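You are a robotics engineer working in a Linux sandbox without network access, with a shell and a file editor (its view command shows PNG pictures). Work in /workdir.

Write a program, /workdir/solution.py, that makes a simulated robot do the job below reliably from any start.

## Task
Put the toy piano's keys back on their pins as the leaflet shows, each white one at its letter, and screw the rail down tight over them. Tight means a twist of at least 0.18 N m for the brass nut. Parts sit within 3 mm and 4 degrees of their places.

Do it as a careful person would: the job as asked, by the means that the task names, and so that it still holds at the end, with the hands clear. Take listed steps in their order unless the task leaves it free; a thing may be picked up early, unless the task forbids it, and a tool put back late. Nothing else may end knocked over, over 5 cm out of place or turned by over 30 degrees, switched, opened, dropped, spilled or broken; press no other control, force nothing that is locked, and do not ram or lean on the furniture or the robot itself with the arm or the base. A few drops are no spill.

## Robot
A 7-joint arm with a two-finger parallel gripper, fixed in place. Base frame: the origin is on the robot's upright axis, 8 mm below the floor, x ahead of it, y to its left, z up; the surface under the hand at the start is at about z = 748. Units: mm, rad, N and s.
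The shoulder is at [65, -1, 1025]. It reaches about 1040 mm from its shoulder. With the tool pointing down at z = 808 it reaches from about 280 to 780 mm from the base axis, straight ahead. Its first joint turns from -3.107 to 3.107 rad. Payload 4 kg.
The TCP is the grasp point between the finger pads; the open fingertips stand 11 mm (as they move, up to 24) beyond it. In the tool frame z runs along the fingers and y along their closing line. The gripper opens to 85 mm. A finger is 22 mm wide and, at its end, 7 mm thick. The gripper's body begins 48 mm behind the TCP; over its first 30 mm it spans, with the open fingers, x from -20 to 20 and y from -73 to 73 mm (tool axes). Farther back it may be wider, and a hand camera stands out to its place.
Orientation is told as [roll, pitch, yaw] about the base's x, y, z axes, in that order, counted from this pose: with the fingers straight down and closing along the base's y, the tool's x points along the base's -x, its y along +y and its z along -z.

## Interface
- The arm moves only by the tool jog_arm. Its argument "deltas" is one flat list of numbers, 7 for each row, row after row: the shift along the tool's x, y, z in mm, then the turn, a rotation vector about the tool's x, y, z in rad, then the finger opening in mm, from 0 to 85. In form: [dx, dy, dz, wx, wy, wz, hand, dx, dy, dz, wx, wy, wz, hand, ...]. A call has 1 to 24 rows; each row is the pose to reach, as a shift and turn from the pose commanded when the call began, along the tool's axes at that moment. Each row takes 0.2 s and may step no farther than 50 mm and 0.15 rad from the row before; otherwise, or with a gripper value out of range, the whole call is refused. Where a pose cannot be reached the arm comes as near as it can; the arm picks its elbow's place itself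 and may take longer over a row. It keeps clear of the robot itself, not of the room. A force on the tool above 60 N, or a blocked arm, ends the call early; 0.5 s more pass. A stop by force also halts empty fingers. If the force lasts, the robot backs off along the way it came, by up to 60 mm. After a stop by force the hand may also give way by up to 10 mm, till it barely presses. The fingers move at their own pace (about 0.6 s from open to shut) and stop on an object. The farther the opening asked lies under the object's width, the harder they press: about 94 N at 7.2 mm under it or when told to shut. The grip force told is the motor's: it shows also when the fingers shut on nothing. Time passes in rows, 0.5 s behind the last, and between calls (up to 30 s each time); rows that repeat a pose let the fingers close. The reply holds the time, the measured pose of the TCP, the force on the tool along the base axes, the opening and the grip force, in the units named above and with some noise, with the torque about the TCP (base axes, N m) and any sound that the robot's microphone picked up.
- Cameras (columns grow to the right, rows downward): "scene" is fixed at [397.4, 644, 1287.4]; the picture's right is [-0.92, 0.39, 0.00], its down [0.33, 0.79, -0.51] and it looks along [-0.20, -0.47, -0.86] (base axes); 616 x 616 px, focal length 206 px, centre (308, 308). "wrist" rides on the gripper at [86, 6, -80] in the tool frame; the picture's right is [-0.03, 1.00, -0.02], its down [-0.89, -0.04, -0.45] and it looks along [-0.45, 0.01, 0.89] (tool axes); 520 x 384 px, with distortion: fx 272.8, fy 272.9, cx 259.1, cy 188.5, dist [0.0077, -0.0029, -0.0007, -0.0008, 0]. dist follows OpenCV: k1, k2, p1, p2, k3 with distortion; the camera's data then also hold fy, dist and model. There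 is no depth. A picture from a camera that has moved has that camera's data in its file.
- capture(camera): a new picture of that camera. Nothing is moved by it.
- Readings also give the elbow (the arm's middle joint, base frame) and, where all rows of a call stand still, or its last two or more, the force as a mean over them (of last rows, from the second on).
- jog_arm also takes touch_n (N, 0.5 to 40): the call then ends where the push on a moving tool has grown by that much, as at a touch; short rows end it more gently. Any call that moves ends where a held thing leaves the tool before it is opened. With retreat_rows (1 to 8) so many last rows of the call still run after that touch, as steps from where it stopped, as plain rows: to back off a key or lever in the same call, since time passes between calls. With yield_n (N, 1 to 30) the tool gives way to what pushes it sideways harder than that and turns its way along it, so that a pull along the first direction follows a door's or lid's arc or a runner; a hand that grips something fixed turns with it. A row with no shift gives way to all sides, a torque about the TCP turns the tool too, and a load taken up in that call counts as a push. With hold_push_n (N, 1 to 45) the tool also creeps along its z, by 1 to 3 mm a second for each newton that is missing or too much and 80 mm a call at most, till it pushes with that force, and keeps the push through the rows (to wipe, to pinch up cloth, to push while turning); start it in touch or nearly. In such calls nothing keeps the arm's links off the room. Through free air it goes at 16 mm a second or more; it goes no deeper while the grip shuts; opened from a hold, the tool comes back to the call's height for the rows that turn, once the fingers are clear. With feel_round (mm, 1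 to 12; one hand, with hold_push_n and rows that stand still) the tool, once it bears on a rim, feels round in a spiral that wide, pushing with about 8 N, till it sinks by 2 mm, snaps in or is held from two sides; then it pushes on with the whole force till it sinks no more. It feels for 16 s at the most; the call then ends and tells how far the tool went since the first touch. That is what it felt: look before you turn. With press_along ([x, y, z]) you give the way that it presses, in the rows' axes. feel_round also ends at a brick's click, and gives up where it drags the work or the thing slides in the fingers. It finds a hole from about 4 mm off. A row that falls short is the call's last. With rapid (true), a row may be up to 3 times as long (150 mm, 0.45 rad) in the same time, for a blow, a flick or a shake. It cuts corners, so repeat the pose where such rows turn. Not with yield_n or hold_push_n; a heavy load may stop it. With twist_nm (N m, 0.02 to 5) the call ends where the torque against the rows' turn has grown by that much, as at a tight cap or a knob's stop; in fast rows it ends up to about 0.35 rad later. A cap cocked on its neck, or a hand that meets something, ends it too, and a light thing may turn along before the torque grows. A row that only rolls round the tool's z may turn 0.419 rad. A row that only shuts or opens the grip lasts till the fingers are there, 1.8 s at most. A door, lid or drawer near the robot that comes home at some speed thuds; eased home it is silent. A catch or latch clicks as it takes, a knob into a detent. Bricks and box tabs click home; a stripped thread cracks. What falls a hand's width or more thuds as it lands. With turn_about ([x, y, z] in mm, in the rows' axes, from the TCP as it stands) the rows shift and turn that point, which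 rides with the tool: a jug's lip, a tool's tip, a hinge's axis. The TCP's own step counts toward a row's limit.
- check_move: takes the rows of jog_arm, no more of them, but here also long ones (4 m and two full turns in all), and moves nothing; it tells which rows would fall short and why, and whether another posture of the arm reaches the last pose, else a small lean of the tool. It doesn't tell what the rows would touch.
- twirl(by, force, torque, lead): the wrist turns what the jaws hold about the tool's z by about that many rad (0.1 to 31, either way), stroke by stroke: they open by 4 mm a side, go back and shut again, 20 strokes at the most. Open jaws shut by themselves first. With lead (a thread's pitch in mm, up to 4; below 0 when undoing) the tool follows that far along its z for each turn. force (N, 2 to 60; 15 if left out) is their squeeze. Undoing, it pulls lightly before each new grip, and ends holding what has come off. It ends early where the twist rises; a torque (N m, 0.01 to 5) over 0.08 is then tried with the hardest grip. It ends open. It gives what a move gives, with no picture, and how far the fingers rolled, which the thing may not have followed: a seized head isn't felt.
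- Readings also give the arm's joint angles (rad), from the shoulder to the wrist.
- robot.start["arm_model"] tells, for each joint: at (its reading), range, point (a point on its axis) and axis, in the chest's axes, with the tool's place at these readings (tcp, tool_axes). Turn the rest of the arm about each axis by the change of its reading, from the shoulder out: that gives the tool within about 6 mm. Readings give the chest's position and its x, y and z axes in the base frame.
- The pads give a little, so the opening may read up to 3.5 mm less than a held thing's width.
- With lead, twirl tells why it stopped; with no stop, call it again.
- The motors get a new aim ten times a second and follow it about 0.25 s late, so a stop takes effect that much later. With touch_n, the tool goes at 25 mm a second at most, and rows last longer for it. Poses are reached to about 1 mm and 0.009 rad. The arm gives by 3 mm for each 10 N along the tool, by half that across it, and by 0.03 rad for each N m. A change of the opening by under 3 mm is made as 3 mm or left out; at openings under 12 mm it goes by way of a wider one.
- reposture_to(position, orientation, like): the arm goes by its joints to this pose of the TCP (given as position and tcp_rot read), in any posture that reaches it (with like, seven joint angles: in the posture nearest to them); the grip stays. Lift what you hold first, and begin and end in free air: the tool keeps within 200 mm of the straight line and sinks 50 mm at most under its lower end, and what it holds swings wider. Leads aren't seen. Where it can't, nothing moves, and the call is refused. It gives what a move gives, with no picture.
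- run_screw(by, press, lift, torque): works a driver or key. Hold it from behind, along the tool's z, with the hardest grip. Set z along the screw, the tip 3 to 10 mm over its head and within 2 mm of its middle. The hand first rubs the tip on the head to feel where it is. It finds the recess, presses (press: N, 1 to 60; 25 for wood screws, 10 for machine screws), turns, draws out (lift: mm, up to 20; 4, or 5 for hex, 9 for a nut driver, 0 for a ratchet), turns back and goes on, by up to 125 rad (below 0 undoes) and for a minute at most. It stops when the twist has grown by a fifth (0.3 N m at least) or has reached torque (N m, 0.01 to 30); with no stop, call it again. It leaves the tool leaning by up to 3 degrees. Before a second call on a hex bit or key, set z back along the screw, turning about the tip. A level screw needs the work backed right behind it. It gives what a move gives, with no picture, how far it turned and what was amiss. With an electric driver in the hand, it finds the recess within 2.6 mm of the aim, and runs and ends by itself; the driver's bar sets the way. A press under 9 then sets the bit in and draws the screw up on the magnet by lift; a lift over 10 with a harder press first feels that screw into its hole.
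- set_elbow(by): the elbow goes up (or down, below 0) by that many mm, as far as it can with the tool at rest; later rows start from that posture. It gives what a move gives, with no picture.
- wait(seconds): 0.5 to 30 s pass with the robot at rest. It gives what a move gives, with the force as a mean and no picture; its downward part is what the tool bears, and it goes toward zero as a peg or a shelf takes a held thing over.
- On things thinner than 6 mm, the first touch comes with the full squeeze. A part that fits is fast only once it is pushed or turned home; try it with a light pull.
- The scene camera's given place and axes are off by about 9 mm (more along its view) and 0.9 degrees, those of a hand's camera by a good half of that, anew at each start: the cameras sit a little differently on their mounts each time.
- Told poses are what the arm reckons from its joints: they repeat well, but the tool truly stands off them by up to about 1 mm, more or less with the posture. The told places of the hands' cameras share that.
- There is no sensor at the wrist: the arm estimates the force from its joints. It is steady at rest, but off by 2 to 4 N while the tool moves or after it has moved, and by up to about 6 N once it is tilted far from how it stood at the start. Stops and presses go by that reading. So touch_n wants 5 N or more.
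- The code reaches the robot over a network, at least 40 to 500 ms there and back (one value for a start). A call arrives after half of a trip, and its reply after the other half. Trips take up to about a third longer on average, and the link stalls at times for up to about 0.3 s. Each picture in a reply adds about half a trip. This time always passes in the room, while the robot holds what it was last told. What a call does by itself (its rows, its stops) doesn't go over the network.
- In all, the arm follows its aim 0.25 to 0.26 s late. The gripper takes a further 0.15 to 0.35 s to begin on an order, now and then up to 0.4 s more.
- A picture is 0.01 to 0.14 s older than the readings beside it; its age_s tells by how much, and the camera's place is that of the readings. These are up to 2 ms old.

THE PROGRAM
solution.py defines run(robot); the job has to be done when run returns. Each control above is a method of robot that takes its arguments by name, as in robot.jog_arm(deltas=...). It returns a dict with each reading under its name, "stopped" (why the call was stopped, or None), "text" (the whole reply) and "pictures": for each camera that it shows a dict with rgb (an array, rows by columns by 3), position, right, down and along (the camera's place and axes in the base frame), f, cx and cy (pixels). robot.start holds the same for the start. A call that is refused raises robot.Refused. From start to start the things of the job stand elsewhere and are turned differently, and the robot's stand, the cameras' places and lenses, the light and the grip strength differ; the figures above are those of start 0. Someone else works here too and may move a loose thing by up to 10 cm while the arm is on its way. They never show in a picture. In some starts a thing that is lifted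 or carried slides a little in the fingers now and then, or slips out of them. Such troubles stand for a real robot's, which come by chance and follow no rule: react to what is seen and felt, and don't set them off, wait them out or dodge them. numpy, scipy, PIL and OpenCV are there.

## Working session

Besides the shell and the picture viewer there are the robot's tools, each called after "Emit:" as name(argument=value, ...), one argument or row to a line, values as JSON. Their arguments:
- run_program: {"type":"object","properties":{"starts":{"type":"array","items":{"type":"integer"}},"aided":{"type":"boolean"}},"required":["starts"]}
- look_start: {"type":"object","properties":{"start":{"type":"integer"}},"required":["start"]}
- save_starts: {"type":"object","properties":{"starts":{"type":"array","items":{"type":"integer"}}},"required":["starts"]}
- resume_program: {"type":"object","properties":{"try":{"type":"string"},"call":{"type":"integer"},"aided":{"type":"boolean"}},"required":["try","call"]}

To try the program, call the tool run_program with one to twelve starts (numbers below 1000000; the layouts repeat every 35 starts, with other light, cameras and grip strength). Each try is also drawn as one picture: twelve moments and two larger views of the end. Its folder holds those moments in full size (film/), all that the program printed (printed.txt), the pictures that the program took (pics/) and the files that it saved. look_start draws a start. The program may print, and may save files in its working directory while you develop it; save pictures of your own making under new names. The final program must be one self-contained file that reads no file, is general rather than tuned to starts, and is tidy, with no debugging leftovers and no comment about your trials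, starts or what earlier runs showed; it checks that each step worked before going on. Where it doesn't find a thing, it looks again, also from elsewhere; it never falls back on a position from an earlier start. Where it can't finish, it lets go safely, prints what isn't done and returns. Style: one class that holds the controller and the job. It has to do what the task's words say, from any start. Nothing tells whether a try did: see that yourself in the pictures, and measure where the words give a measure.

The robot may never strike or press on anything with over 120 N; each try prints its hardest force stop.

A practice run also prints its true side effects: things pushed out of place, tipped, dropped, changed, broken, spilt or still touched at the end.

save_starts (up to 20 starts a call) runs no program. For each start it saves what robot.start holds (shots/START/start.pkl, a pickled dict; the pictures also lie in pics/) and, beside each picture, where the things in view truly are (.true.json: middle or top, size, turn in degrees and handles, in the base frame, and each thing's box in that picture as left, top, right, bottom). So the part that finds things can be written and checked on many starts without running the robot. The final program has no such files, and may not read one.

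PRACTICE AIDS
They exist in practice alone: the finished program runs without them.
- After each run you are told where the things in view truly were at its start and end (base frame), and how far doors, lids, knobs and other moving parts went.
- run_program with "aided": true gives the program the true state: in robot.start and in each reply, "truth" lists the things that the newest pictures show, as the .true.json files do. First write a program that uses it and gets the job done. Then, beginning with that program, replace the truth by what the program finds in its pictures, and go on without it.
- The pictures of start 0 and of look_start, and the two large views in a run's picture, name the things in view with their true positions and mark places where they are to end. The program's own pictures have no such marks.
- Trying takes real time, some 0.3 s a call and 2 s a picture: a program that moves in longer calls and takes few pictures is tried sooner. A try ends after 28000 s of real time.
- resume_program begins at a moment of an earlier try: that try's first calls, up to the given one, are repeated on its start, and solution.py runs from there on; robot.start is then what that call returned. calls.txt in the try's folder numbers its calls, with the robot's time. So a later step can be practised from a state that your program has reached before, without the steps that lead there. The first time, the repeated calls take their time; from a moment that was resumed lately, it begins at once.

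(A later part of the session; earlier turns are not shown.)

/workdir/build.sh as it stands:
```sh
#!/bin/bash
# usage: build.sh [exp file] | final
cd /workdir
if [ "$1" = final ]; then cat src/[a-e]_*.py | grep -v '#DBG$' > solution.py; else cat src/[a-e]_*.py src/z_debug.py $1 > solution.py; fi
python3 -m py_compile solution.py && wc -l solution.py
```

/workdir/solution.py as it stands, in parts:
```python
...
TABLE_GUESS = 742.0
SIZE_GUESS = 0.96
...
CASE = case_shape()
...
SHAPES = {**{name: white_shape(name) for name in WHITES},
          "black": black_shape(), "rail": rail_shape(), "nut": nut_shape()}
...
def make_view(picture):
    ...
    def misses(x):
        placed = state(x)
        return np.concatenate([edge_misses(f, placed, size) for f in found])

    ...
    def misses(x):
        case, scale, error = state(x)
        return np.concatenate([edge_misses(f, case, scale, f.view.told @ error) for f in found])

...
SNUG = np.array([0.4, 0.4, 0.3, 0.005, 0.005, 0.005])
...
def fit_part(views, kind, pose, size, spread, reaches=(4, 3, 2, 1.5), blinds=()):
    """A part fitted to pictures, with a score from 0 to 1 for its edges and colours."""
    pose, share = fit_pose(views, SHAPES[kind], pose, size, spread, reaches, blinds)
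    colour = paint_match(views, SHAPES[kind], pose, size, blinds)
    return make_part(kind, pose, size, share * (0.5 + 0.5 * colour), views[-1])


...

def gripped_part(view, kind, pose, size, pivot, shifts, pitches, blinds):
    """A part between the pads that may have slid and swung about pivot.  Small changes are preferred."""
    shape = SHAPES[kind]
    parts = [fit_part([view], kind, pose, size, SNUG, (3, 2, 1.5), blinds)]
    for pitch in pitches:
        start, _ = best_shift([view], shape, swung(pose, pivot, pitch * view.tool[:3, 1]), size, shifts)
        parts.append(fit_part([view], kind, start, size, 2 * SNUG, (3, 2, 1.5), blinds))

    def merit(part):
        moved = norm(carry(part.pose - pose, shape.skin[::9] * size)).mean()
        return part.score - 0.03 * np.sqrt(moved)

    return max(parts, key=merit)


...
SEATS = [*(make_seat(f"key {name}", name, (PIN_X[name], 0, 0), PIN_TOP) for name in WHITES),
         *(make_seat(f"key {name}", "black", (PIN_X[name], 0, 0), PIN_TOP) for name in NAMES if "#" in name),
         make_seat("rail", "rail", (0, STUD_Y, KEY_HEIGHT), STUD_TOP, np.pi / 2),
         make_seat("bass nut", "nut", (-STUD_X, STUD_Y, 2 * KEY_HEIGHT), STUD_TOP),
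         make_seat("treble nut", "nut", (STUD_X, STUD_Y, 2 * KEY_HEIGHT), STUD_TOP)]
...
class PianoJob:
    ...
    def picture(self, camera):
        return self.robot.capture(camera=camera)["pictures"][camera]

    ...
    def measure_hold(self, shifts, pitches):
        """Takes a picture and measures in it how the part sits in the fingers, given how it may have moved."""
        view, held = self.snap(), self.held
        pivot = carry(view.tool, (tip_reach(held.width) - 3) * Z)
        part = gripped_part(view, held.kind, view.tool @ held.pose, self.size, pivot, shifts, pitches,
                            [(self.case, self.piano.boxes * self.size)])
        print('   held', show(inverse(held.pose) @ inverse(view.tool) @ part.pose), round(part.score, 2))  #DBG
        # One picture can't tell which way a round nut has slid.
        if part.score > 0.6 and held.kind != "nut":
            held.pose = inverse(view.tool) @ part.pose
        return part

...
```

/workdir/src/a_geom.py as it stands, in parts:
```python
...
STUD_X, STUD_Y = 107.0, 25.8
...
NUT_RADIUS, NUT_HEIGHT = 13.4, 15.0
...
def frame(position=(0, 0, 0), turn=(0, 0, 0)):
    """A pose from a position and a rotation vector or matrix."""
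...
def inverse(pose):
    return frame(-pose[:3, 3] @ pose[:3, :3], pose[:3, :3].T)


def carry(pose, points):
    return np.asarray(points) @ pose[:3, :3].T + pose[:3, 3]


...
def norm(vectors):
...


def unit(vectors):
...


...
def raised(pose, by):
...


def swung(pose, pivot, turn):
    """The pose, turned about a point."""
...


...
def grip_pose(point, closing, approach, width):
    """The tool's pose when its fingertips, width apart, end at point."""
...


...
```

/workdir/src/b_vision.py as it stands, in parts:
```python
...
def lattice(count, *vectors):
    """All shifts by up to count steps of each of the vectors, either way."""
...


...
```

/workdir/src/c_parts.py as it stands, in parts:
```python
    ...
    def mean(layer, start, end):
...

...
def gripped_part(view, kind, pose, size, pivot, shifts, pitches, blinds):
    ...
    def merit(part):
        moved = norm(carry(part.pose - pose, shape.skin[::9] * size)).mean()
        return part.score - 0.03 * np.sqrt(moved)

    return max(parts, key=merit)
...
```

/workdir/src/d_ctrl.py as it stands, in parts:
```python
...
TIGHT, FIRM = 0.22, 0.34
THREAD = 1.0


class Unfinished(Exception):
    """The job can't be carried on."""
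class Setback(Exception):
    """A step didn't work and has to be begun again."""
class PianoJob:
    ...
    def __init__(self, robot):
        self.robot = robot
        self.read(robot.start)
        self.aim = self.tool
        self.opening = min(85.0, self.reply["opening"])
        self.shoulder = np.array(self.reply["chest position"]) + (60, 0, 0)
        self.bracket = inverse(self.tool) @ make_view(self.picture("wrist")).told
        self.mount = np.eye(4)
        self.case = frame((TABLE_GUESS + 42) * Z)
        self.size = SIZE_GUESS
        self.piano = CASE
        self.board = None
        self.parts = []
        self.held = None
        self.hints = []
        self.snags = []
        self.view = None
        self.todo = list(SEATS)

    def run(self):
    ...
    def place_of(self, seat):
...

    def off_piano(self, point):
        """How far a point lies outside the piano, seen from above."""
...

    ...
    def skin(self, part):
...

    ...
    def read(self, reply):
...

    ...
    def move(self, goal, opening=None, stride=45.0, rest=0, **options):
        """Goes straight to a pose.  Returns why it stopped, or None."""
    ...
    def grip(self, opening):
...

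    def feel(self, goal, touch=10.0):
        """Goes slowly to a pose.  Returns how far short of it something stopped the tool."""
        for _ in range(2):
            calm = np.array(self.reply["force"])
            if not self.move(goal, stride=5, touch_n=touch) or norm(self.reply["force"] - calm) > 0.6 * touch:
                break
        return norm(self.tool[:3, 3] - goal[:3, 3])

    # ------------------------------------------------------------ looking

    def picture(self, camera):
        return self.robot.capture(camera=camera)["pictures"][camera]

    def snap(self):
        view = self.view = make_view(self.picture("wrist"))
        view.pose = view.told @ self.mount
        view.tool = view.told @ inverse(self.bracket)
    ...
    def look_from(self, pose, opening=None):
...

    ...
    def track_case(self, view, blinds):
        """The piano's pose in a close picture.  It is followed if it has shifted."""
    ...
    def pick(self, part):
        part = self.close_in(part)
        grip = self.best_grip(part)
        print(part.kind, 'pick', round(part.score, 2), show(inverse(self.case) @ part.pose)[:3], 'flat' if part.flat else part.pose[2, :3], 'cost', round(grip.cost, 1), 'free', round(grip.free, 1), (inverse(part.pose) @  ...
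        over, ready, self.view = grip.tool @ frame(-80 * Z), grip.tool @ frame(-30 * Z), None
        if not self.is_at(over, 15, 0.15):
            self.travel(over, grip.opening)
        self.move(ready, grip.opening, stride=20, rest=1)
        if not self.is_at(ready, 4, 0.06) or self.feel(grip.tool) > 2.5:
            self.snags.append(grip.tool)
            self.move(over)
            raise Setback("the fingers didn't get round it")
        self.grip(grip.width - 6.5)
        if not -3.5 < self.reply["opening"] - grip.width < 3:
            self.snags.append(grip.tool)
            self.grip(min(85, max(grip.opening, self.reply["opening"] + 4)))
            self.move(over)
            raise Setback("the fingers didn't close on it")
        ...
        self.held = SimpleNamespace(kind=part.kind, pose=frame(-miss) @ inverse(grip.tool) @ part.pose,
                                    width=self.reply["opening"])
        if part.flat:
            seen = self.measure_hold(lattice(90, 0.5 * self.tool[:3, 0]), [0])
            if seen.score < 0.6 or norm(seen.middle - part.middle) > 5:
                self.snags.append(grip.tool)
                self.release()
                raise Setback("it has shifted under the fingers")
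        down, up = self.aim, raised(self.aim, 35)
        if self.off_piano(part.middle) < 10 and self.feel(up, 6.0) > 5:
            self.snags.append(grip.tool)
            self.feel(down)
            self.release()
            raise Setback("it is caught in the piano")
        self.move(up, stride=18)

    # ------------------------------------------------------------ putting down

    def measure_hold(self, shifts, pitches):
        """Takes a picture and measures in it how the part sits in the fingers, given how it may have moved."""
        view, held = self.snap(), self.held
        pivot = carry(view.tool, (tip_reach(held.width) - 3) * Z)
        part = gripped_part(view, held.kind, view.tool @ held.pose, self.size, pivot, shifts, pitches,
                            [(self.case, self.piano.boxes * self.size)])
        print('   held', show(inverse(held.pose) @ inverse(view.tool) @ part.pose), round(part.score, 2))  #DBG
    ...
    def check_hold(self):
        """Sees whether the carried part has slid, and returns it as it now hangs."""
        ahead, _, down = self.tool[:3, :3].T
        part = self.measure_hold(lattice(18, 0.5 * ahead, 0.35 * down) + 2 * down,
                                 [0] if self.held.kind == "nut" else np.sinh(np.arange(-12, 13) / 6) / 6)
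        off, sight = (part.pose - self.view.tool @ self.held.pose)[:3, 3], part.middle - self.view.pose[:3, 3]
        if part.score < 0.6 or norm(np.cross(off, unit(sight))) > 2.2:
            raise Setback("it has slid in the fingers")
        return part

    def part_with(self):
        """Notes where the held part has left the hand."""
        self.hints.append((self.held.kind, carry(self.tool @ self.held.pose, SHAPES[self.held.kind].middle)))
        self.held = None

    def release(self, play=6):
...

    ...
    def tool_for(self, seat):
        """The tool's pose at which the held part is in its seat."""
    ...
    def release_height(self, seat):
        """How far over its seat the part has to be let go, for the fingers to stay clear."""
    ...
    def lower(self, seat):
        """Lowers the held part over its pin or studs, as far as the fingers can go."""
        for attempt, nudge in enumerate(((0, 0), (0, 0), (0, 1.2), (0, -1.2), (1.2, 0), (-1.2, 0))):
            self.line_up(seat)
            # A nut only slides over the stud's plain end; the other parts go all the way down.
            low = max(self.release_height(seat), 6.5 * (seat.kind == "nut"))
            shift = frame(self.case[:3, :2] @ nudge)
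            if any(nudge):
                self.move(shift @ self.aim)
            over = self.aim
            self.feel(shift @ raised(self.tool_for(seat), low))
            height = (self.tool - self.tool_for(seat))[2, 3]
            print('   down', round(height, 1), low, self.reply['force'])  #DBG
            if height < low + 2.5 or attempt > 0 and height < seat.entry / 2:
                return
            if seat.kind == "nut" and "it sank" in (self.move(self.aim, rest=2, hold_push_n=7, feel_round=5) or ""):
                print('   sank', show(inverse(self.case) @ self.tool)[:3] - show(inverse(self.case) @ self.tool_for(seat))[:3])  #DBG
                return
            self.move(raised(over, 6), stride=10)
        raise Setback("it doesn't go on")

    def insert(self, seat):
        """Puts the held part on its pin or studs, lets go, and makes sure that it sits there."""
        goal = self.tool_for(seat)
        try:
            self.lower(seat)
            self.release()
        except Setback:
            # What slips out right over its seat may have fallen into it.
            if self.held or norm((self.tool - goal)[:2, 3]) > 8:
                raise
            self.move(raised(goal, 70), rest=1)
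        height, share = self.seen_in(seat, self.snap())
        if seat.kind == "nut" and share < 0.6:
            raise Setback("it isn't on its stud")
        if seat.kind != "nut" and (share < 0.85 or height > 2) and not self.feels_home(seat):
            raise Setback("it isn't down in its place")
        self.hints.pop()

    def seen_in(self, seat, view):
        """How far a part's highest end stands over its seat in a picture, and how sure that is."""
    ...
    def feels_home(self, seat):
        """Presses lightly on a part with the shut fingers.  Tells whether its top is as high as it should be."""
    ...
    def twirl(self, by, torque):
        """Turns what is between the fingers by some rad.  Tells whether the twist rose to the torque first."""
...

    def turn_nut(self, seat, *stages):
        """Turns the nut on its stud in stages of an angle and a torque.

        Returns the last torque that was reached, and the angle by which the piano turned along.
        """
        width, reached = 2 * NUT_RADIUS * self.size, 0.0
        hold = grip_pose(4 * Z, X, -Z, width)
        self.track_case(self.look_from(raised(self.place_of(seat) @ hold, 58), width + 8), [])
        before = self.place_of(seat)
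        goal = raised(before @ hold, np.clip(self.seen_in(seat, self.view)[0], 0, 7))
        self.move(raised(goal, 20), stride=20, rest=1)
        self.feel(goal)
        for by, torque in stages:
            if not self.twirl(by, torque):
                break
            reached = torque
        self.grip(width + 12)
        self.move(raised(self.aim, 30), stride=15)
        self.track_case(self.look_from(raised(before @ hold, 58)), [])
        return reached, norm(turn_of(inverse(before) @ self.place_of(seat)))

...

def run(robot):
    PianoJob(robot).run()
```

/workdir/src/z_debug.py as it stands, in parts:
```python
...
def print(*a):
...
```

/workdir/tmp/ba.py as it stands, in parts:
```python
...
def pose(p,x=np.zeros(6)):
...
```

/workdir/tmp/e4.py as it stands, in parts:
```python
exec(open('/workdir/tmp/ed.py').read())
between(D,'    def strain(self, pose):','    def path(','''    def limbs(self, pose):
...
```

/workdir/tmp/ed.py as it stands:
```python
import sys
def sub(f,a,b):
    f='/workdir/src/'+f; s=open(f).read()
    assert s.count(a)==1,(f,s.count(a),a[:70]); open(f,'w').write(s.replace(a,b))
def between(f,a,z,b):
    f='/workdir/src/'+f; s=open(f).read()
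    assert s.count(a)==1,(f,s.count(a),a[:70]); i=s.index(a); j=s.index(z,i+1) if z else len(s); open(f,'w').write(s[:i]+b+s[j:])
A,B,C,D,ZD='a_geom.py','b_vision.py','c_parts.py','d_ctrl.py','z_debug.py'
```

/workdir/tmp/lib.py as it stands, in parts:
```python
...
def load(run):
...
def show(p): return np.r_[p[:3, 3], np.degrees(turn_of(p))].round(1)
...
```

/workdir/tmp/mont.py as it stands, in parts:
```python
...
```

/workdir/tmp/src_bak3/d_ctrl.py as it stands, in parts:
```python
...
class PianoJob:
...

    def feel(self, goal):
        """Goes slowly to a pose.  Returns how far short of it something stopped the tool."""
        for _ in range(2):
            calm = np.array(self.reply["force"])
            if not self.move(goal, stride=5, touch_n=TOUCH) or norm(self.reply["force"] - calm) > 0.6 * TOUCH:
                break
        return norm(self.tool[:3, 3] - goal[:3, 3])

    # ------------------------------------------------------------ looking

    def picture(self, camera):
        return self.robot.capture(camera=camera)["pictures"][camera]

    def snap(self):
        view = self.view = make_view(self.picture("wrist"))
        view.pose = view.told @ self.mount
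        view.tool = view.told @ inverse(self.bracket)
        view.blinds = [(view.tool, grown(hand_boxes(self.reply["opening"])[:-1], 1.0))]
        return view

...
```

```bash
cd /workdir && python3 - <<'E'
exec(open('/workdir/tmp/lib.py').read())
V,st=load('025_start60')
for i,v in enumerate(V):
    if 'turn_nut' in v.l['tag']: print([(t['yaw']) for t in v.l['truth'] if t['name'] in('stop rail','brass nut')],end='')
E
grep 'twirl 1.0' runs/025_start60/dbg.txt | cut -c1-100
python3 - <<'E'
exec(open('tmp/ed.py').read())
sub(C,'''        return part.score - 0.03 * np.sqrt(moved)
''','''        return part.score - 0.03 * np.sqrt(moved) + 0.08 * (part is parts[0])
''')
between(D,'''        ahead, _, down = self.tool[:3, :3].T
        part = self.measure_hold(lattice(18''','''    def part_with''','''        kind, before = self.held.kind, self.skin(self.held)
        ahead, _, down = self.tool[:3, :3].T
        part = self.measure_hold(lattice(18, 0.5 * ahead, 0.35 * down) + 2 * down,
                                 [0] if kind == "nut" else np.sinh(np.arange(-12, 13) / 6) / 6)
        slide = self.skin(part) - carry(self.view.tool, before)
        if kind == "nut":
            slide = np.cross(slide, unit(part.middle - self.view.pose[:3, 3]))
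        # Only a key shows enough of itself to be put in after it has slid.
        if part.score < 0.6 or kind in ("nut", "rail") and norm(slide).mean() > 2.2:
            raise Setback("it has slid in the fingers")
        return part

''')
between(D,'''    def feel(self, goal, touch=10.0):''','''    # ------------------------------------------------------------ looking''','''    def feel(self, goal):
        """Goes slowly to a pose.  Returns how far short of it something stopped the tool."""
        for _ in range(2):
            calm = np.array(self.reply["force"])
            if not self.move(goal, stride=5, touch_n=TOUCH) or norm(self.reply["force"] - calm) > 0.6 * TOUCH:
                break
        return norm(self.tool[:3, 3] - goal[:3, 3])

    def pull(self, goal, calm):
        """Rises slowly to a pose.  Tells whether the upward force stayed near calm, its value in free air."""
        for _ in range(5):
            stopped = self.move(goal, stride=5, touch_n=PULL)
            if self.reply["force"][2] < calm - PULL:
                break
            if not stopped:
                return True
        return False

''')
sub(D,'''THREAD = 1.0
''','''THREAD = 1.0
TOUCH, PULL = 10.0, 6.0
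NUDGES = [(0, 0), (0, 0), (0, -1.2), (0, 1.2), (1.2, 0), (-1.2, 0)]
''')
between(D,'''        down, up = self.aim, raised(self.aim, 35)''','''    # ------------------------------------------------------------ putting down''','''        if self.off_piano(part.middle) < 10:
            self.ease_up(35, calm)
        else:
            self.move(raised(self.aim, 35), stride=18)

    def ease_up(self, height, calm):
        """Lifts the held part out of the piano, rocking it if it binds.  Lets go rather than lift the piano."""
        start = self.aim
        for pitch in (0, 0.06, -0.06):
            rocked = start @ frame(turn=pitch * Y)
            if self.pull(raised(rocked, 6), calm) and self.pull(raised(rocked, height), calm):
                return
            print('   binds', pitch, self.reply['force'], calm, round((self.tool - start)[2, 3], 1))  #DBG
            self.move(start, stride=5)
        self.snags.append(start)
        self.release()
        raise Setback("it is caught in the piano")

''')
sub(D,'''        self.move(ready, grip.opening, stride=20, rest=1)
''','''        self.move(ready, grip.opening, stride=20, rest=1)
        calm = self.reply["force"][2]
''')
between(D,'''        for attempt, nudge in enumerate(((0, 0), (0, 0)''','''    def insert(self, seat):''','''        # A rail that has missed may hang askew, which the camera can't see: it has to be taken anew.
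        for _ in range(1 if seat.kind == "rail" else 4):
            self.line_up(seat)
            # A nut only slides over the stud's plain end; the other parts go all the way down.
            low = max(self.release_height(seat), 6.5 * (seat.kind == "nut"))
            nudge = self.case[:3, :2] @ NUDGES[self.misses % len(NUDGES)]
            if nudge.any():
                self.move(frame(nudge) @ self.aim)
            over, calm = self.aim, self.reply["force"][2]
            self.feel(frame(nudge + low * Z) @ self.tool_for(seat))
            height = (self.tool - self.tool_for(seat))[2, 3]
            print('   down', round(height, 1), low, self.reply['force'])  #DBG
            if height < low + 2.5 or self.misses and height < seat.entry / 2:
                return
            if seat.kind == "nut" and "it sank" in (self.move(self.aim, rest=2, hold_push_n=7, feel_round=5) or ""):
                print('   sank', show(inverse(self.case) @ self.tool)[:3] - show(inverse(self.case) @ self.tool_for(seat))[:3])  #DBG
                return
            self.misses += 1
            self.ease_up((over - self.aim)[2, 3] + 12, calm)
        raise Setback("it doesn't go on")

''')
sub(D,'''        self.snags = []
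        self.view = None
''','''        self.snags = []
        self.misses = 0
        self.view = None
''')
sub(D,'''        self.snags = []
        for _ in range(16):''','''        self.snags, self.misses = [], 0
        for _ in range(16):''')
between(D,'''    def turn_nut(self, seat, *stages):''','''def run(robot):''','''    def run_down(self, seat, back_off):
        """Screws the nut on its stud down, if need be after backing it off.  Tells whether it got tight."""
        width = 2 * NUT_RADIUS * self.size
        hold = grip_pose(4 * Z, X, -Z, width)
        over = raised(self.place_of(seat) @ hold, 58)
        self.track_case(self.look_from(over, width + 8), [])
        goal = raised(self.place_of(seat) @ hold, np.clip(self.seen_in(seat, self.view)[0], 0, 7))
        self.move(raised(goal, 20), stride=20, rest=1)
        self.feel(goal)
        if back_off:
            self.twirl(-12, FIRM)
        # The firm turn is kept short, as it may take the whole piano along.
        tight = self.twirl(90, TIGHT) and (self.twirl(0.25, FIRM) or self.twirl(0.15, TIGHT))
        self.grip(width + 12)
        self.move(raised(self.aim, 30), stride=15)
        self.track_case(self.look_from(over), [])
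        return tight

    def tighten(self, seat):
        """Works on a nut till both its twist and its height show that it is tight on the rail."""
        tight = False
        for _ in range(5):
            tight = self.run_down(seat, back_off=tight)
            if tight and self.feels_home(seat):
                return
        raise Unfinished(f"the {seat.name} doesn't get tight")


''')
E
cat > src/exp13.py <<'E'
def experiment(job):
    n = [0]; old = job.snap
    def snap():
        n[0] += 1
        if n[0] > 200: raise Unfinished('too many pictures')
        return old()
    job.snap = snap
    k = int(job.reply['position'][0] * 10) % 2
    faults = [('pitch', 0.1 * (1 - 2 * k)), ('yaw', 1 - 2 * k), ('yaw', 2 * k - 1), ('pitch', -0.1 * (1 - 2 * k)), ('nut', 0)]
    line_up = job.line_up
    def faulty(seat):
        line_up(seat)
        if seat.kind == 'rail' and faults[0][0] != 'nut':
            what, a = faults.pop(0); print('FAULT %s %s call %d' % (what, a, job.robot.n))
            h = job.held.pose
            job.held.pose = swung(h, 22 * Z, a * Y) if what == 'pitch' else swung(h, carry(h, a * STUD_X * job.size * Y), 0.016 * Z)
            job.move(raised(job.tool_for(seat), seat.entry * job.size + 14))
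            feel = job.feel
            def f(goal):
                del job.feel; r = feel(goal); job.held.pose = h; return r
            job.feel = f
        if seat.name == 'bass nut' and faults:
            faults.clear(); job.held.pose = frame((2.0, 1.5, 0)) @ job.held.pose
            job.move(raised(job.tool_for(seat), seat.entry * job.size + 4))
    job.line_up = faulty
    job.run()
E
./build.sh src/exp13.py
```

```text
[129.0, -97.0, -177.0][129.0, -97.0, 138.0][129.0, -97.0, 138.0][129.0, -97.0, 132.0][129.0, -97.0, 132.0][130.0, -97.0, 131.0][130.0, -97.0, 131.0][130.0, -97.0, 133.0][130.0, -97.0, 133.0][130.0, -97.0, 133.0][130.0, -97.0, 133.0][130.0, -97.0, 133.0]   twirl 1.0 None 0.244 [478.3 516.4 841. ] 
   twirl 1.0 None 0.244 [479.1 516.5 838.8] 
   twirl 1.0 None 0.244 [479.4 516.7 838.8] 
   twirl 1.0 None 0.244 [479.1 516.4 838.8] 
   twirl 1.0 None 0.244 [478.4 516.  838.6] 
   twirl 1.0 None 0.244 [478.7 516.2 838.9] 
1731 solution.py
```

Emit:
run_program(
  starts=[57,60],
  aided=true,
)

```text
start 57: the program ran to its end; ended at 1322 s after 558 calls; force stops 0; side effects: none; picture: runs/026_start57/film.png
truly, at the start (base frame, mm): white piano key middle [415.0, 525.0, 749.0], turned 120.0 degrees; black piano key middle [277.0, 441.0, 754.0], turned 122.0 degrees; white piano key middle [614.0, 265.0, 749.0], turned -69.0 degrees; black piano key middle [256.0, 472.0, 754.0], turned -72.0 degrees; white piano key middle [383.0, 550.0, 749.0], turned -58.0 degrees; white piano key middle [676.0, 149.0, 749.0], turned -14.0 degrees; black piano key middle [201.0, 499.0, 754.0], turned 116.0 degrees; white piano key middle [332.0, 647.0, 749.0], turned 143.0 degrees; black piano key middle [498.0, 178.0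, 754.0], turned -54.0 degrees; white piano key middle [761.0, 91.0, 746.0], turned 56.0 degrees; black piano key middle [538.0, 116.0, 754.0], turned 64.0 degrees; white piano key middle [626.0, 215.0, 749.0], turned 125.0 degrees; white piano key middle [338.0, 589.0, 749.0], turned 129.0 degrees; stop rail middle [376.0, 252.0, 749.0], turned -61.0 degrees; brass nut middle [613.0, 90.0, 748.0], turned -62.0 degrees; brass nut middle [558.0, -4.0, 748.0], turned -2.0 degrees
truly, at the end (base frame, mm): white piano key middle [418.0, 413.0, 766.0], turned -52.0 degrees; black piano key middle [512.0, 327.0, 771.0], turned -51.0 degrees; white piano key middle [431.0, 395.0, 766.0], turned -51.0 degrees; black piano key middle [497.0, 347.0, 771.0], turned -53.0 degrees; white piano key middle [445.0, 378.0, 766.0], turned -52.0 degrees; white piano key middle [459.0, 360.0, 766.0], turned -52.0 degrees; black piano key middle [440.0, 419.0, 771.0], turned -53.0 degrees; white piano key middle [472.0, 343.0, 766.0], turned -52.0 degrees; black piano key middle [481.0, 368.0, 771.0], turned -52.0 degrees; white piano key middle [487.0, 325.0, 766.0], turned -52.0 degrees; black piano key middle [457.0, 398.0, 771.0], turned -51.0 degrees; white piano key middle [500.0, 307.0, 766.0], turned -52.0 degrees; white piano key middle [514.0, 290.0, 766.0], turned -52.0 degrees; stop rail middle [513.0, 387.0, 784.0], turned -52.0 degrees; brass nut middle [574.0, 308.0, 800.0], turned -127.0 degrees; brass nut middle [449.0, 467.0, 800.0], turned -54.0 degrees
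key C: the fingers didn't get round it
FAULT pitch -0.1 call 317
rail: it doesn't go on
rail: it has slid in the fingers
FAULT yaw -1 call 381
rail: it doesn't go on
FAULT yaw 1 call 412
rail: it doesn't go on
FAULT pitch 0.1 call 440
rail: it doesn't go on
real 2599 cpu 82 pics 126

start 60: the program ran to its end; ended at 1017 s after 453 calls; force stops 0; side effects: none; picture: runs/026_start60/film.png
truly, at the start (base frame, mm): white piano key middle [422.0, 612.0, 767.0], turned 124.0 degrees; black piano key middle [303.0, 467.0, 772.0], turned -37.0 degrees; white piano key middle [441.0, 554.0, 767.0], turned 136.0 degrees; black piano key middle [283.0, 490.0, 772.0], turned 153.0 degrees; white piano key middle [325.0, 704.0, 767.0], turned -13.0 degrees; white piano key middle [758.0, 210.0, 767.0], turned 138.0 degrees; black piano key middle [220.0, 584.0, 772.0], turned 99.0 degrees; white piano key middle [683.0, 288.0, 767.0], turned -55.0 degrees; black piano key middle [538.0, 222.0, 772.0], turned -62.0 degrees; white piano key middle [639.0, 317.0, 767.0], turned 126.0 degrees; black piano key middle [554.0, 165.0, 772.0], turned 122.0 degrees; white piano key middle [712.0, 214.0, 767.0], turned 148.0 degrees; white piano key middle [364.0, 664.0, 767.0], turned 137.0 degrees; stop rail middle [409.0, 301.0, 767.0], turned 135.0 degrees; brass nut middle [805.0, 157.0, 757.0], turned -97.0 degrees; brass nut middle [729.0, 85.0, 757.0], turned 152.0 degrees
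truly, at the end (base frame, mm): white piano key middle [448.0, 463.0, 784.0], turned -51.0 degrees; black piano key middle [511.0, 419.0, 789.0], turned -52.0 degrees; white piano key middle [462.0, 446.0, 784.0], turned -51.0 degrees; black piano key middle [470.0, 470.0, 789.0], turned -51.0 degrees; white piano key middle [476.0, 429.0, 784.0], turned -51.0 degrees; white piano key middle [490.0, 412.0, 784.0], turned -51.0 degrees; black piano key middle [487.0, 449.0, 789.0], turned -51.0 degrees; white piano key middle [503.0, 395.0, 784.0], turned -51.0 degrees; black piano key middle [543.0, 380.0, 789.0], turned -52.0 degrees; white piano key middle [518.0, 377.0, 784.0], turned -51.0 degrees; black piano key middle [527.0, 400.0, 789.0], turned -51.0 degrees; white piano key middle [532.0, 360.0, 784.0], turned -51.0 degrees; white piano key middle [546.0, 343.0, 784.0], turned -51.0 degrees; stop rail middle [542.0, 440.0, 802.0], turned 129.0 degrees; brass nut middle [605.0, 362.0, 817.0], turned -106.0 degrees; brass nut middle [478.0, 518.0, 817.0], turned 162.0 degrees
rail: it slipped out of the fingers
FAULT pitch -0.1 call 332
bass nut: it slipped out of the fingers
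real 1801 cpu 28 pics 116
```

```bash
cd /workdir && for s in 57 60; do a=$(grep -n 'rail pick' runs/026_start$s/dbg.txt | head -1| cut -d: -f1); tail -n +$a runs/026_start$s/dbg.txt | grep -v '^spots\|^lay\|^exam' | awk '/   held/{ if (!h) print; h=1; next} /   case/{next} {h=0; print}' | sed 's/the twist at the wrist rose to the//; s/^ *//; s/  */ /g' | cut -c1-62 | tr '\n' '|'; echo; echo; done; grep -B3 'rail: it has slid' runs/026_start57/dbg.txt | cut -c1-100
```

```text
rail pick 0.99 [ 23.2 -165.4 -18. ] flat cost 0.1 free 9.5 [-0|held [0.8 0. 0.1 0. 0. 0.3] 0.73|FAULT pitch -0.1 call 317|down 12.1 0.5 [-1.1, -0.6, 0.9]|binds 0 [-0.9, -1.3, 0.0] -1.1 0.6|binds 0.06 [-0.9, -4.4, -2.9] -1.1 7.6|rail: it doesn't go on|rail pick 0.98 [-151. -35.8 -17.9] flat cost 0.0 free 7.3 [ 0.|held [ 0.7 -0. 0.2 0.1 0. 0.3] 0.8|rail: it has slid in the fingers|rail pick 0.98 [-150.7 -35.4 -18. ] flat cost 0.0 free 7.0 [ 0|held [0.8 0.1 0.1 0. 0.1 0.4] 0.79|FAULT yaw -1 call 381|down 22.0 0.5 [-2.0, -2.9, 1.7]|rail: it doesn't go on|rail pick 0.98 [-154. -38.4 -17.9] flat cost 0.0 free 9.6 [ 0.|held [0.7 0.1 0.2 0.1 0. 0.3] 0.72|FAULT yaw 1 call 412|down 18.5 0.5 [-0.7, -0.4, 4.4]|rail: it doesn't go on|rail pick 0.98 [-153.2 -37.1 -17.9] flat cost 0.0 free 9.5 [-0|held [ 0.8 0.2 0.1 -0. 0. 0.2] 0.72|FAULT pitch 0.1 call 440|down 18.0 0.5 [-2.9, -2.6, 1.7]|binds 0 [-1.0, -2.0, -0.6] -0.3 2.7|rail: it doesn't go on|rail pick 0.98 [-153.8 -36.6 -17.9] flat cost 0.0 free 9.6 [ 0|held [0.7 0.1 0.2 0.2 0.1 0.2] 0.7|down 0.8 0.5 [-1.9, -0.4, 4.0]|seated [-0.4 -0.3 -0.7 -1. -0.1 0.2] 0.84|felt [0.8 1.1]|nut pick 0.99 [ 334.1 -185.3 -18.3] flat cost 0.0 free 5.7 [-0|held [-0.2 -0.6 0.1 -0. -0. -0. ] 0.79|down 6.3 6.5 [1.6, -3.6, 0.4]|seated [ 0.2 0.1 7.3 2.2 0.2 -0. ] 0.95|seated [0.5 0.1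 7.7 1.9 0.6 0. ] 0.86|twirl 0.22 None 15.533 [449.1 467.5 824.2] |twirl 0.22 None 15.708 [448.7 467.5 821.8] |twirl 0.22 torque asked for 14.294 [447.7 467.9 820.6] |twirl 0.34 torque asked for 0.017 [447.2 468.1 820.6] |felt [1.1]|nut pick 0.94 [296.3 -84.6 -18.3] flat cost 0.0 free 5.8 [ 0. |held [-0.4 -1. -0. 0.1 -0.2 -0. ] 0.87|down 6.5 6.5 [-0.2, -0.5, 0.0]|seated [ 0.1 -0. 6.7 1.6 0.1 0. ] 0.94|seated [0.1 0.1 7.7 1.7 0.3 0. ] 0.89|twirl 0.22 None 15.882 [574.2 307.6 825.4] |twirl 0.22 None 15.708 [574.5 307.6 823.3] |twirl 0.22 torque asked for 13.683 [574.2 307.3 822.2] |twirl 0.34 torque asked for 0.017 [574. 307.4 822.3] |felt [0.9]|

rail pick 0.98 [ 21.6 -166.9 -17.9] flat cost 0.1 free 9.4 [-0|held [ 0.2 0.1 0. 0. 0. -0. ] 0.76|rail: it slipped out of the fingers|rail pick 0.99 [ 23.7 -166. -17.9] flat cost 0.1 free 9.4 [ 0.|held [ 0.2 0.1 0.1 0. 0. -0.1] 0.77|FAULT pitch -0.1 call 332|down 11.1 0.5 [0.2, -0.7, 1.1]|binds 0 [-1.1, -1.1, 0.4] 1.9 1.7|binds 0.06 [-0.1, -1.4, -2.3] 1.9 7.2|binds -0.06 [-3.0, 5.5, -1.2] 1.9 5.4|seated [-0. 0.4 -0.8 1. 0.1 -0.6] 0.81|felt [0.5 0.7]|nut pick 0.9 [391.6 -54.1 -26.7] flat cost 0.1 free 5.6 [-0. -|held [-0.2 -0.1 0. -0. -0.1 -0. ] 0.88|bass nut: it slipped out of the fingers|nut pick 0.89 [390.9 -53.8 -26.7] flat cost 0.1 free 5.6 [ 0. |held [-0.3 -0.2 0.1 0. -0.1 0. ] 0.73|down 13.3 6.5 [-1.0, -1.9, 8.3]|sank [1.2 0.6 4.8]|seated [ 0.1 0.1 6.6 2.4 0.3 -0. ] 0.86|seated [ 0. 0.1 5.5 1.9 0.3 -0. ] 0.95|twirl 0.22 None 15.359 [478.8 517.1 841.6] |twirl 0.22 None 15.708 [479.3 518.4 840.5] |twirl 0.22 torque asked for 0.541 [478.9 518.7 840.8] |twirl 0.34 None 0.244 [479. 518.6 840.8] |twirl 0.22 torque asked for 0.0 [478.3 518.7 841.1] |felt [0.5]|nut pick 0.95 [385.8 49.2 -26.7] flat cost 1.1 free 3.9 [-3. -|held [-0.1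 -0.2 -0. 0. -0. -0. ] 0.69|down 6.2 6.5 [-1.2, -0.3, 0.2]|seated [-0.2 -0. 5.7 1.6 -0.5 -0. ] 0.9|seated [-0.2 0. 5.2 1.5 -0.3 0. ] 0.95|twirl 0.22 None 15.708 [605.1 362.3 842.1] |twirl 0.22 None 15.708 [604.3 361.9 840.1] |twirl 0.22 torque asked for 0.314 [604.2 361.8 840. ] |twirl 0.34 torque asked for 0.017 [604.2 361.6 840.2] |felt [0.7]|

rail pick 0.98 [-151.   -35.8  -17.9] flat cost 0.0 free 7.3 [ 0. 19. 33.] t 550.6
   held [ 0.7 -0.   0.2  0.1  0.   0.3] 0.8
   held [-0.1 -1.   3.  -1.8 -0.  -0.1] 0.88
rail: it has slid in the fingers
```

```bash
cd /workdir && python3 - <<'E'
exec(open('tmp/ed.py').read())
sub(C,'''def gripped_part(view, kind, pose, size, pivot, shifts, pitches, blinds):
    """A part between the pads that may have slid and swung about pivot.  Small changes are preferred."""
    shape = SHAPES[kind]
    parts = [fit_part([view], kind, pose, size, SNUG, (3, 2, 1.5), blinds)]
''','''def gripped_part(view, kind, pose, size, pivot, shifts, pitches, blinds, doubt):
    """A part between the pads that may have slid and swung about pivot.  A change has to score better by doubt."""
    shape = SHAPES[kind]
    parts = [fit_part([view], kind, pose, size, SNUG, (3, 2, 1.5), blinds)]
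    parts[0].score += doubt
''')
sub(C,''' + 0.08 * (part is parts[0])''','')
sub(D,'''        part = gripped_part(view, held.kind, view.tool @ held.pose, self.size, pivot, shifts, pitches,
                            [(self.case, self.piano.boxes * self.size)])
''','''        # A slide that is seen again and again is more likely a trick of the light.
        part = gripped_part(view, held.kind, view.tool @ held.pose, self.size, pivot, shifts, pitches,
                            [(self.case, self.piano.boxes * self.size)], 0.08 + 0.03 * self.slides)
''')
sub(D,'''            raise Setback("it has slid in the fingers")''','''            self.slides += 1
            raise Setback("it has slid in the fingers")''')
sub(D,'''        self.snags = []
        self.misses = 0
''','''        self.snags, self.misses, self.slides = [], 0, 0
''')
sub(D,'''        self.snags, self.misses = [], 0
''','''        self.snags, self.misses, self.slides = [], 0, 0
''')
E
./build.sh final; awk 'length>120{print FILENAME": "FNR": "length}' solution.py; grep -n 'print\|show(' solution.py; cp solution.py tmp/final_v2.py; rm -rf tmp/src_bak3; cp -r src tmp/src_bak3; sed -n '/^def make_seat/,/the room$/p' solution.py
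```

```text
1652 solution.py
879:            print(f"Stopped: {trouble}. Not done: {', '.join(seat.name for seat in self.todo)}.")
903:                print(f"{seat.name}: {setback}")
def make_seat(name, kind, place, top, yaw=0.0):
    """A part's place in the piano.  top is the height of the pin or stud that it goes over."""
    return SimpleNamespace(name=name, kind=kind, pose=frame(place, yaw * Z), entry=top - place[2])


# The leaflet's steps, in its order.
SEATS = [*(make_seat(f"key {name}", name, (PIN_X[name], 0, 0), PIN_TOP) for name in WHITES),
         *(make_seat(f"key {name}", "black", (PIN_X[name], 0, 0), PIN_TOP) for name in NAMES if "#" in name),
         make_seat("rail", "rail", (0, STUD_Y, KEY_HEIGHT), STUD_TOP, np.pi / 2),
         make_seat("bass nut", "nut", (-STUD_X, STUD_Y, 2 * KEY_HEIGHT), STUD_TOP),
         make_seat("treble nut", "nut", (STUD_X, STUD_Y, 2 * KEY_HEIGHT), STUD_TOP)]
# Where to look for loose parts, in the piano's frame.
SURVEY = [(-250, 20), (-260, -130), (0, -160), (270, -140), (250, 10), (420, -10)]
FARTHER = [(430, -160), (330, 140), (0, 10), (-330, 140), (-430, -40)]
UPPER_ARM, FOREARM, HAND = 421.0, 314.0, 310.0
TIGHT, FIRM = 0.22, 0.34
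THREAD = 1.0
TOUCH, PULL = 10.0, 6.0
NUDGES = [(0, 0), (0, 0), (0, -1.2), (0, 1.2), (1.2, 0), (-1.2, 0)]


class Unfinished(Exception):
    """The job can't be carried on."""


class Setback(Exception):
    """A step didn't work and has to be begun again."""


class PianoJob:
    """Drives the arm and its cameras through the leaflet's steps."""

    def __init__(self, robot):
        self.robot = robot
        self.read(robot.start)
        self.aim = self.tool
        self.opening = min(85.0, self.reply["opening"])
        self.shoulder = np.array(self.reply["chest position"]) + (60, 0, 0)
        self.bracket = inverse(self.tool) @ make_view(self.picture("wrist")).told
        self.mount = np.eye(4)
        self.case = frame((TABLE_GUESS + 42) * Z)
        self.size = SIZE_GUESS
        self.piano = CASE
        self.board = None
        self.parts = []
        self.held = None
        self.hints = []
        self.snags, self.misses, self.slides = [], 0, 0
        self.view = None
        self.todo = list(SEATS)

    def run(self):
        try:
            self.find_case()
            self.survey()
            while self.todo:
                self.install(self.todo[0])
                self.todo.pop(0)
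        except (Unfinished, Setback, self.robot.Refused) as trouble:
            print(f"Stopped: {trouble}. Not done: {', '.join(seat.name for seat in self.todo)}.")
            if self.held:
                with suppress(Setback):
                    self.lay_aside()
        self.move(raised(self.aim, max(0, self.level(130) - self.lowest(self.aim))))

    def install(self, seat):
        """Brings a part to its seat, beginning again after each setback."""
        self.snags, self.misses, self.slides = [], 0, 0
        for _ in range(16):
            try:
                if self.held:
                    self.lay_aside()
                # What keeps getting in the fingers' way may be another part that has been knocked about.
                for kind in sorted({kind for kind, _ in self.hints}) if len(self.snags) > 1 else ():
                    self.follow_hints(kind)
                part = self.find(seat.kind)
                if self.is_on_stud(part, seat):
                    self.forget(part)
                else:
                    self.pick(self.first_to_take(part))
                    self.insert(seat)
                break
            except Setback as setback:
                print(f"{seat.name}: {setback}")
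        else:
            raise Unfinished(f"the {seat.name} can't be put in")
        if seat.kind == "nut":
            self.tighten(seat)
        self.piano = joined(self.piano, SHAPES[seat.kind], seat.pose)

    # ------------------------------------------------------------ the room
```

```bash
cd /workdir && python3 - <<'E'
exec(open('tmp/ed.py').read())
between(D,'''TIGHT, FIRM = 0.22, 0.34''','''

class Unfinished''','''# The twist (N m) that a nut has to reach, the one that it gets if the grip allows, and its thread's pitch.
TIGHT, FIRM, THREAD = 0.22, 0.34, 1.0
# The forces (N) at which careful lowering and careful lifting stop.
TOUCH, PULL = 10.0, 6.0
# How the aim is shifted, in the piano's frame, after so many misses.
NUDGES = [(0, 0), (0, 0), (0, -1.2), (0, 1.2), (1.2, 0), (-1.2, 0)]
''')
between(D,'''        self.aim = self.tool
        self.opening = min(85.0''','''    def run(self):''','''        self.aim = self.tool
        self.opening = min(85.0, self.reply["opening"])
        self.shoulder = np.array(self.reply["chest position"]) + (60, 0, 0)
        # The hand camera: its told pose on the tool, the error of that pose, and its newest picture.
        self.bracket = inverse(self.tool) @ make_view(self.picture("wrist")).told
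        self.mount = np.eye(4)
        self.view = None
        # The piano: its pose, its scale, its shape as built so far, and the board under it.
        self.case = frame((TABLE_GUESS + 42) * Z)
        self.size = SIZE_GUESS
        self.piano = CASE
        self.board = None
        # The loose parts, the one in the hand, and where those that have gone missing were last.
        self.parts = []
        self.held = None
        self.hints = []
        # The empty seats, and the failed grips, failed fittings and slides on the way to the first.
        self.todo = list(SEATS)
        self.snags, self.misses, self.slides = [], 0, 0

''')
E
./build.sh final; awk 'length>120{print FILENAME": "FNR": "length}' solution.py; cp solution.py tmp/final_v2.py
```

```text
1658 solution.py
```

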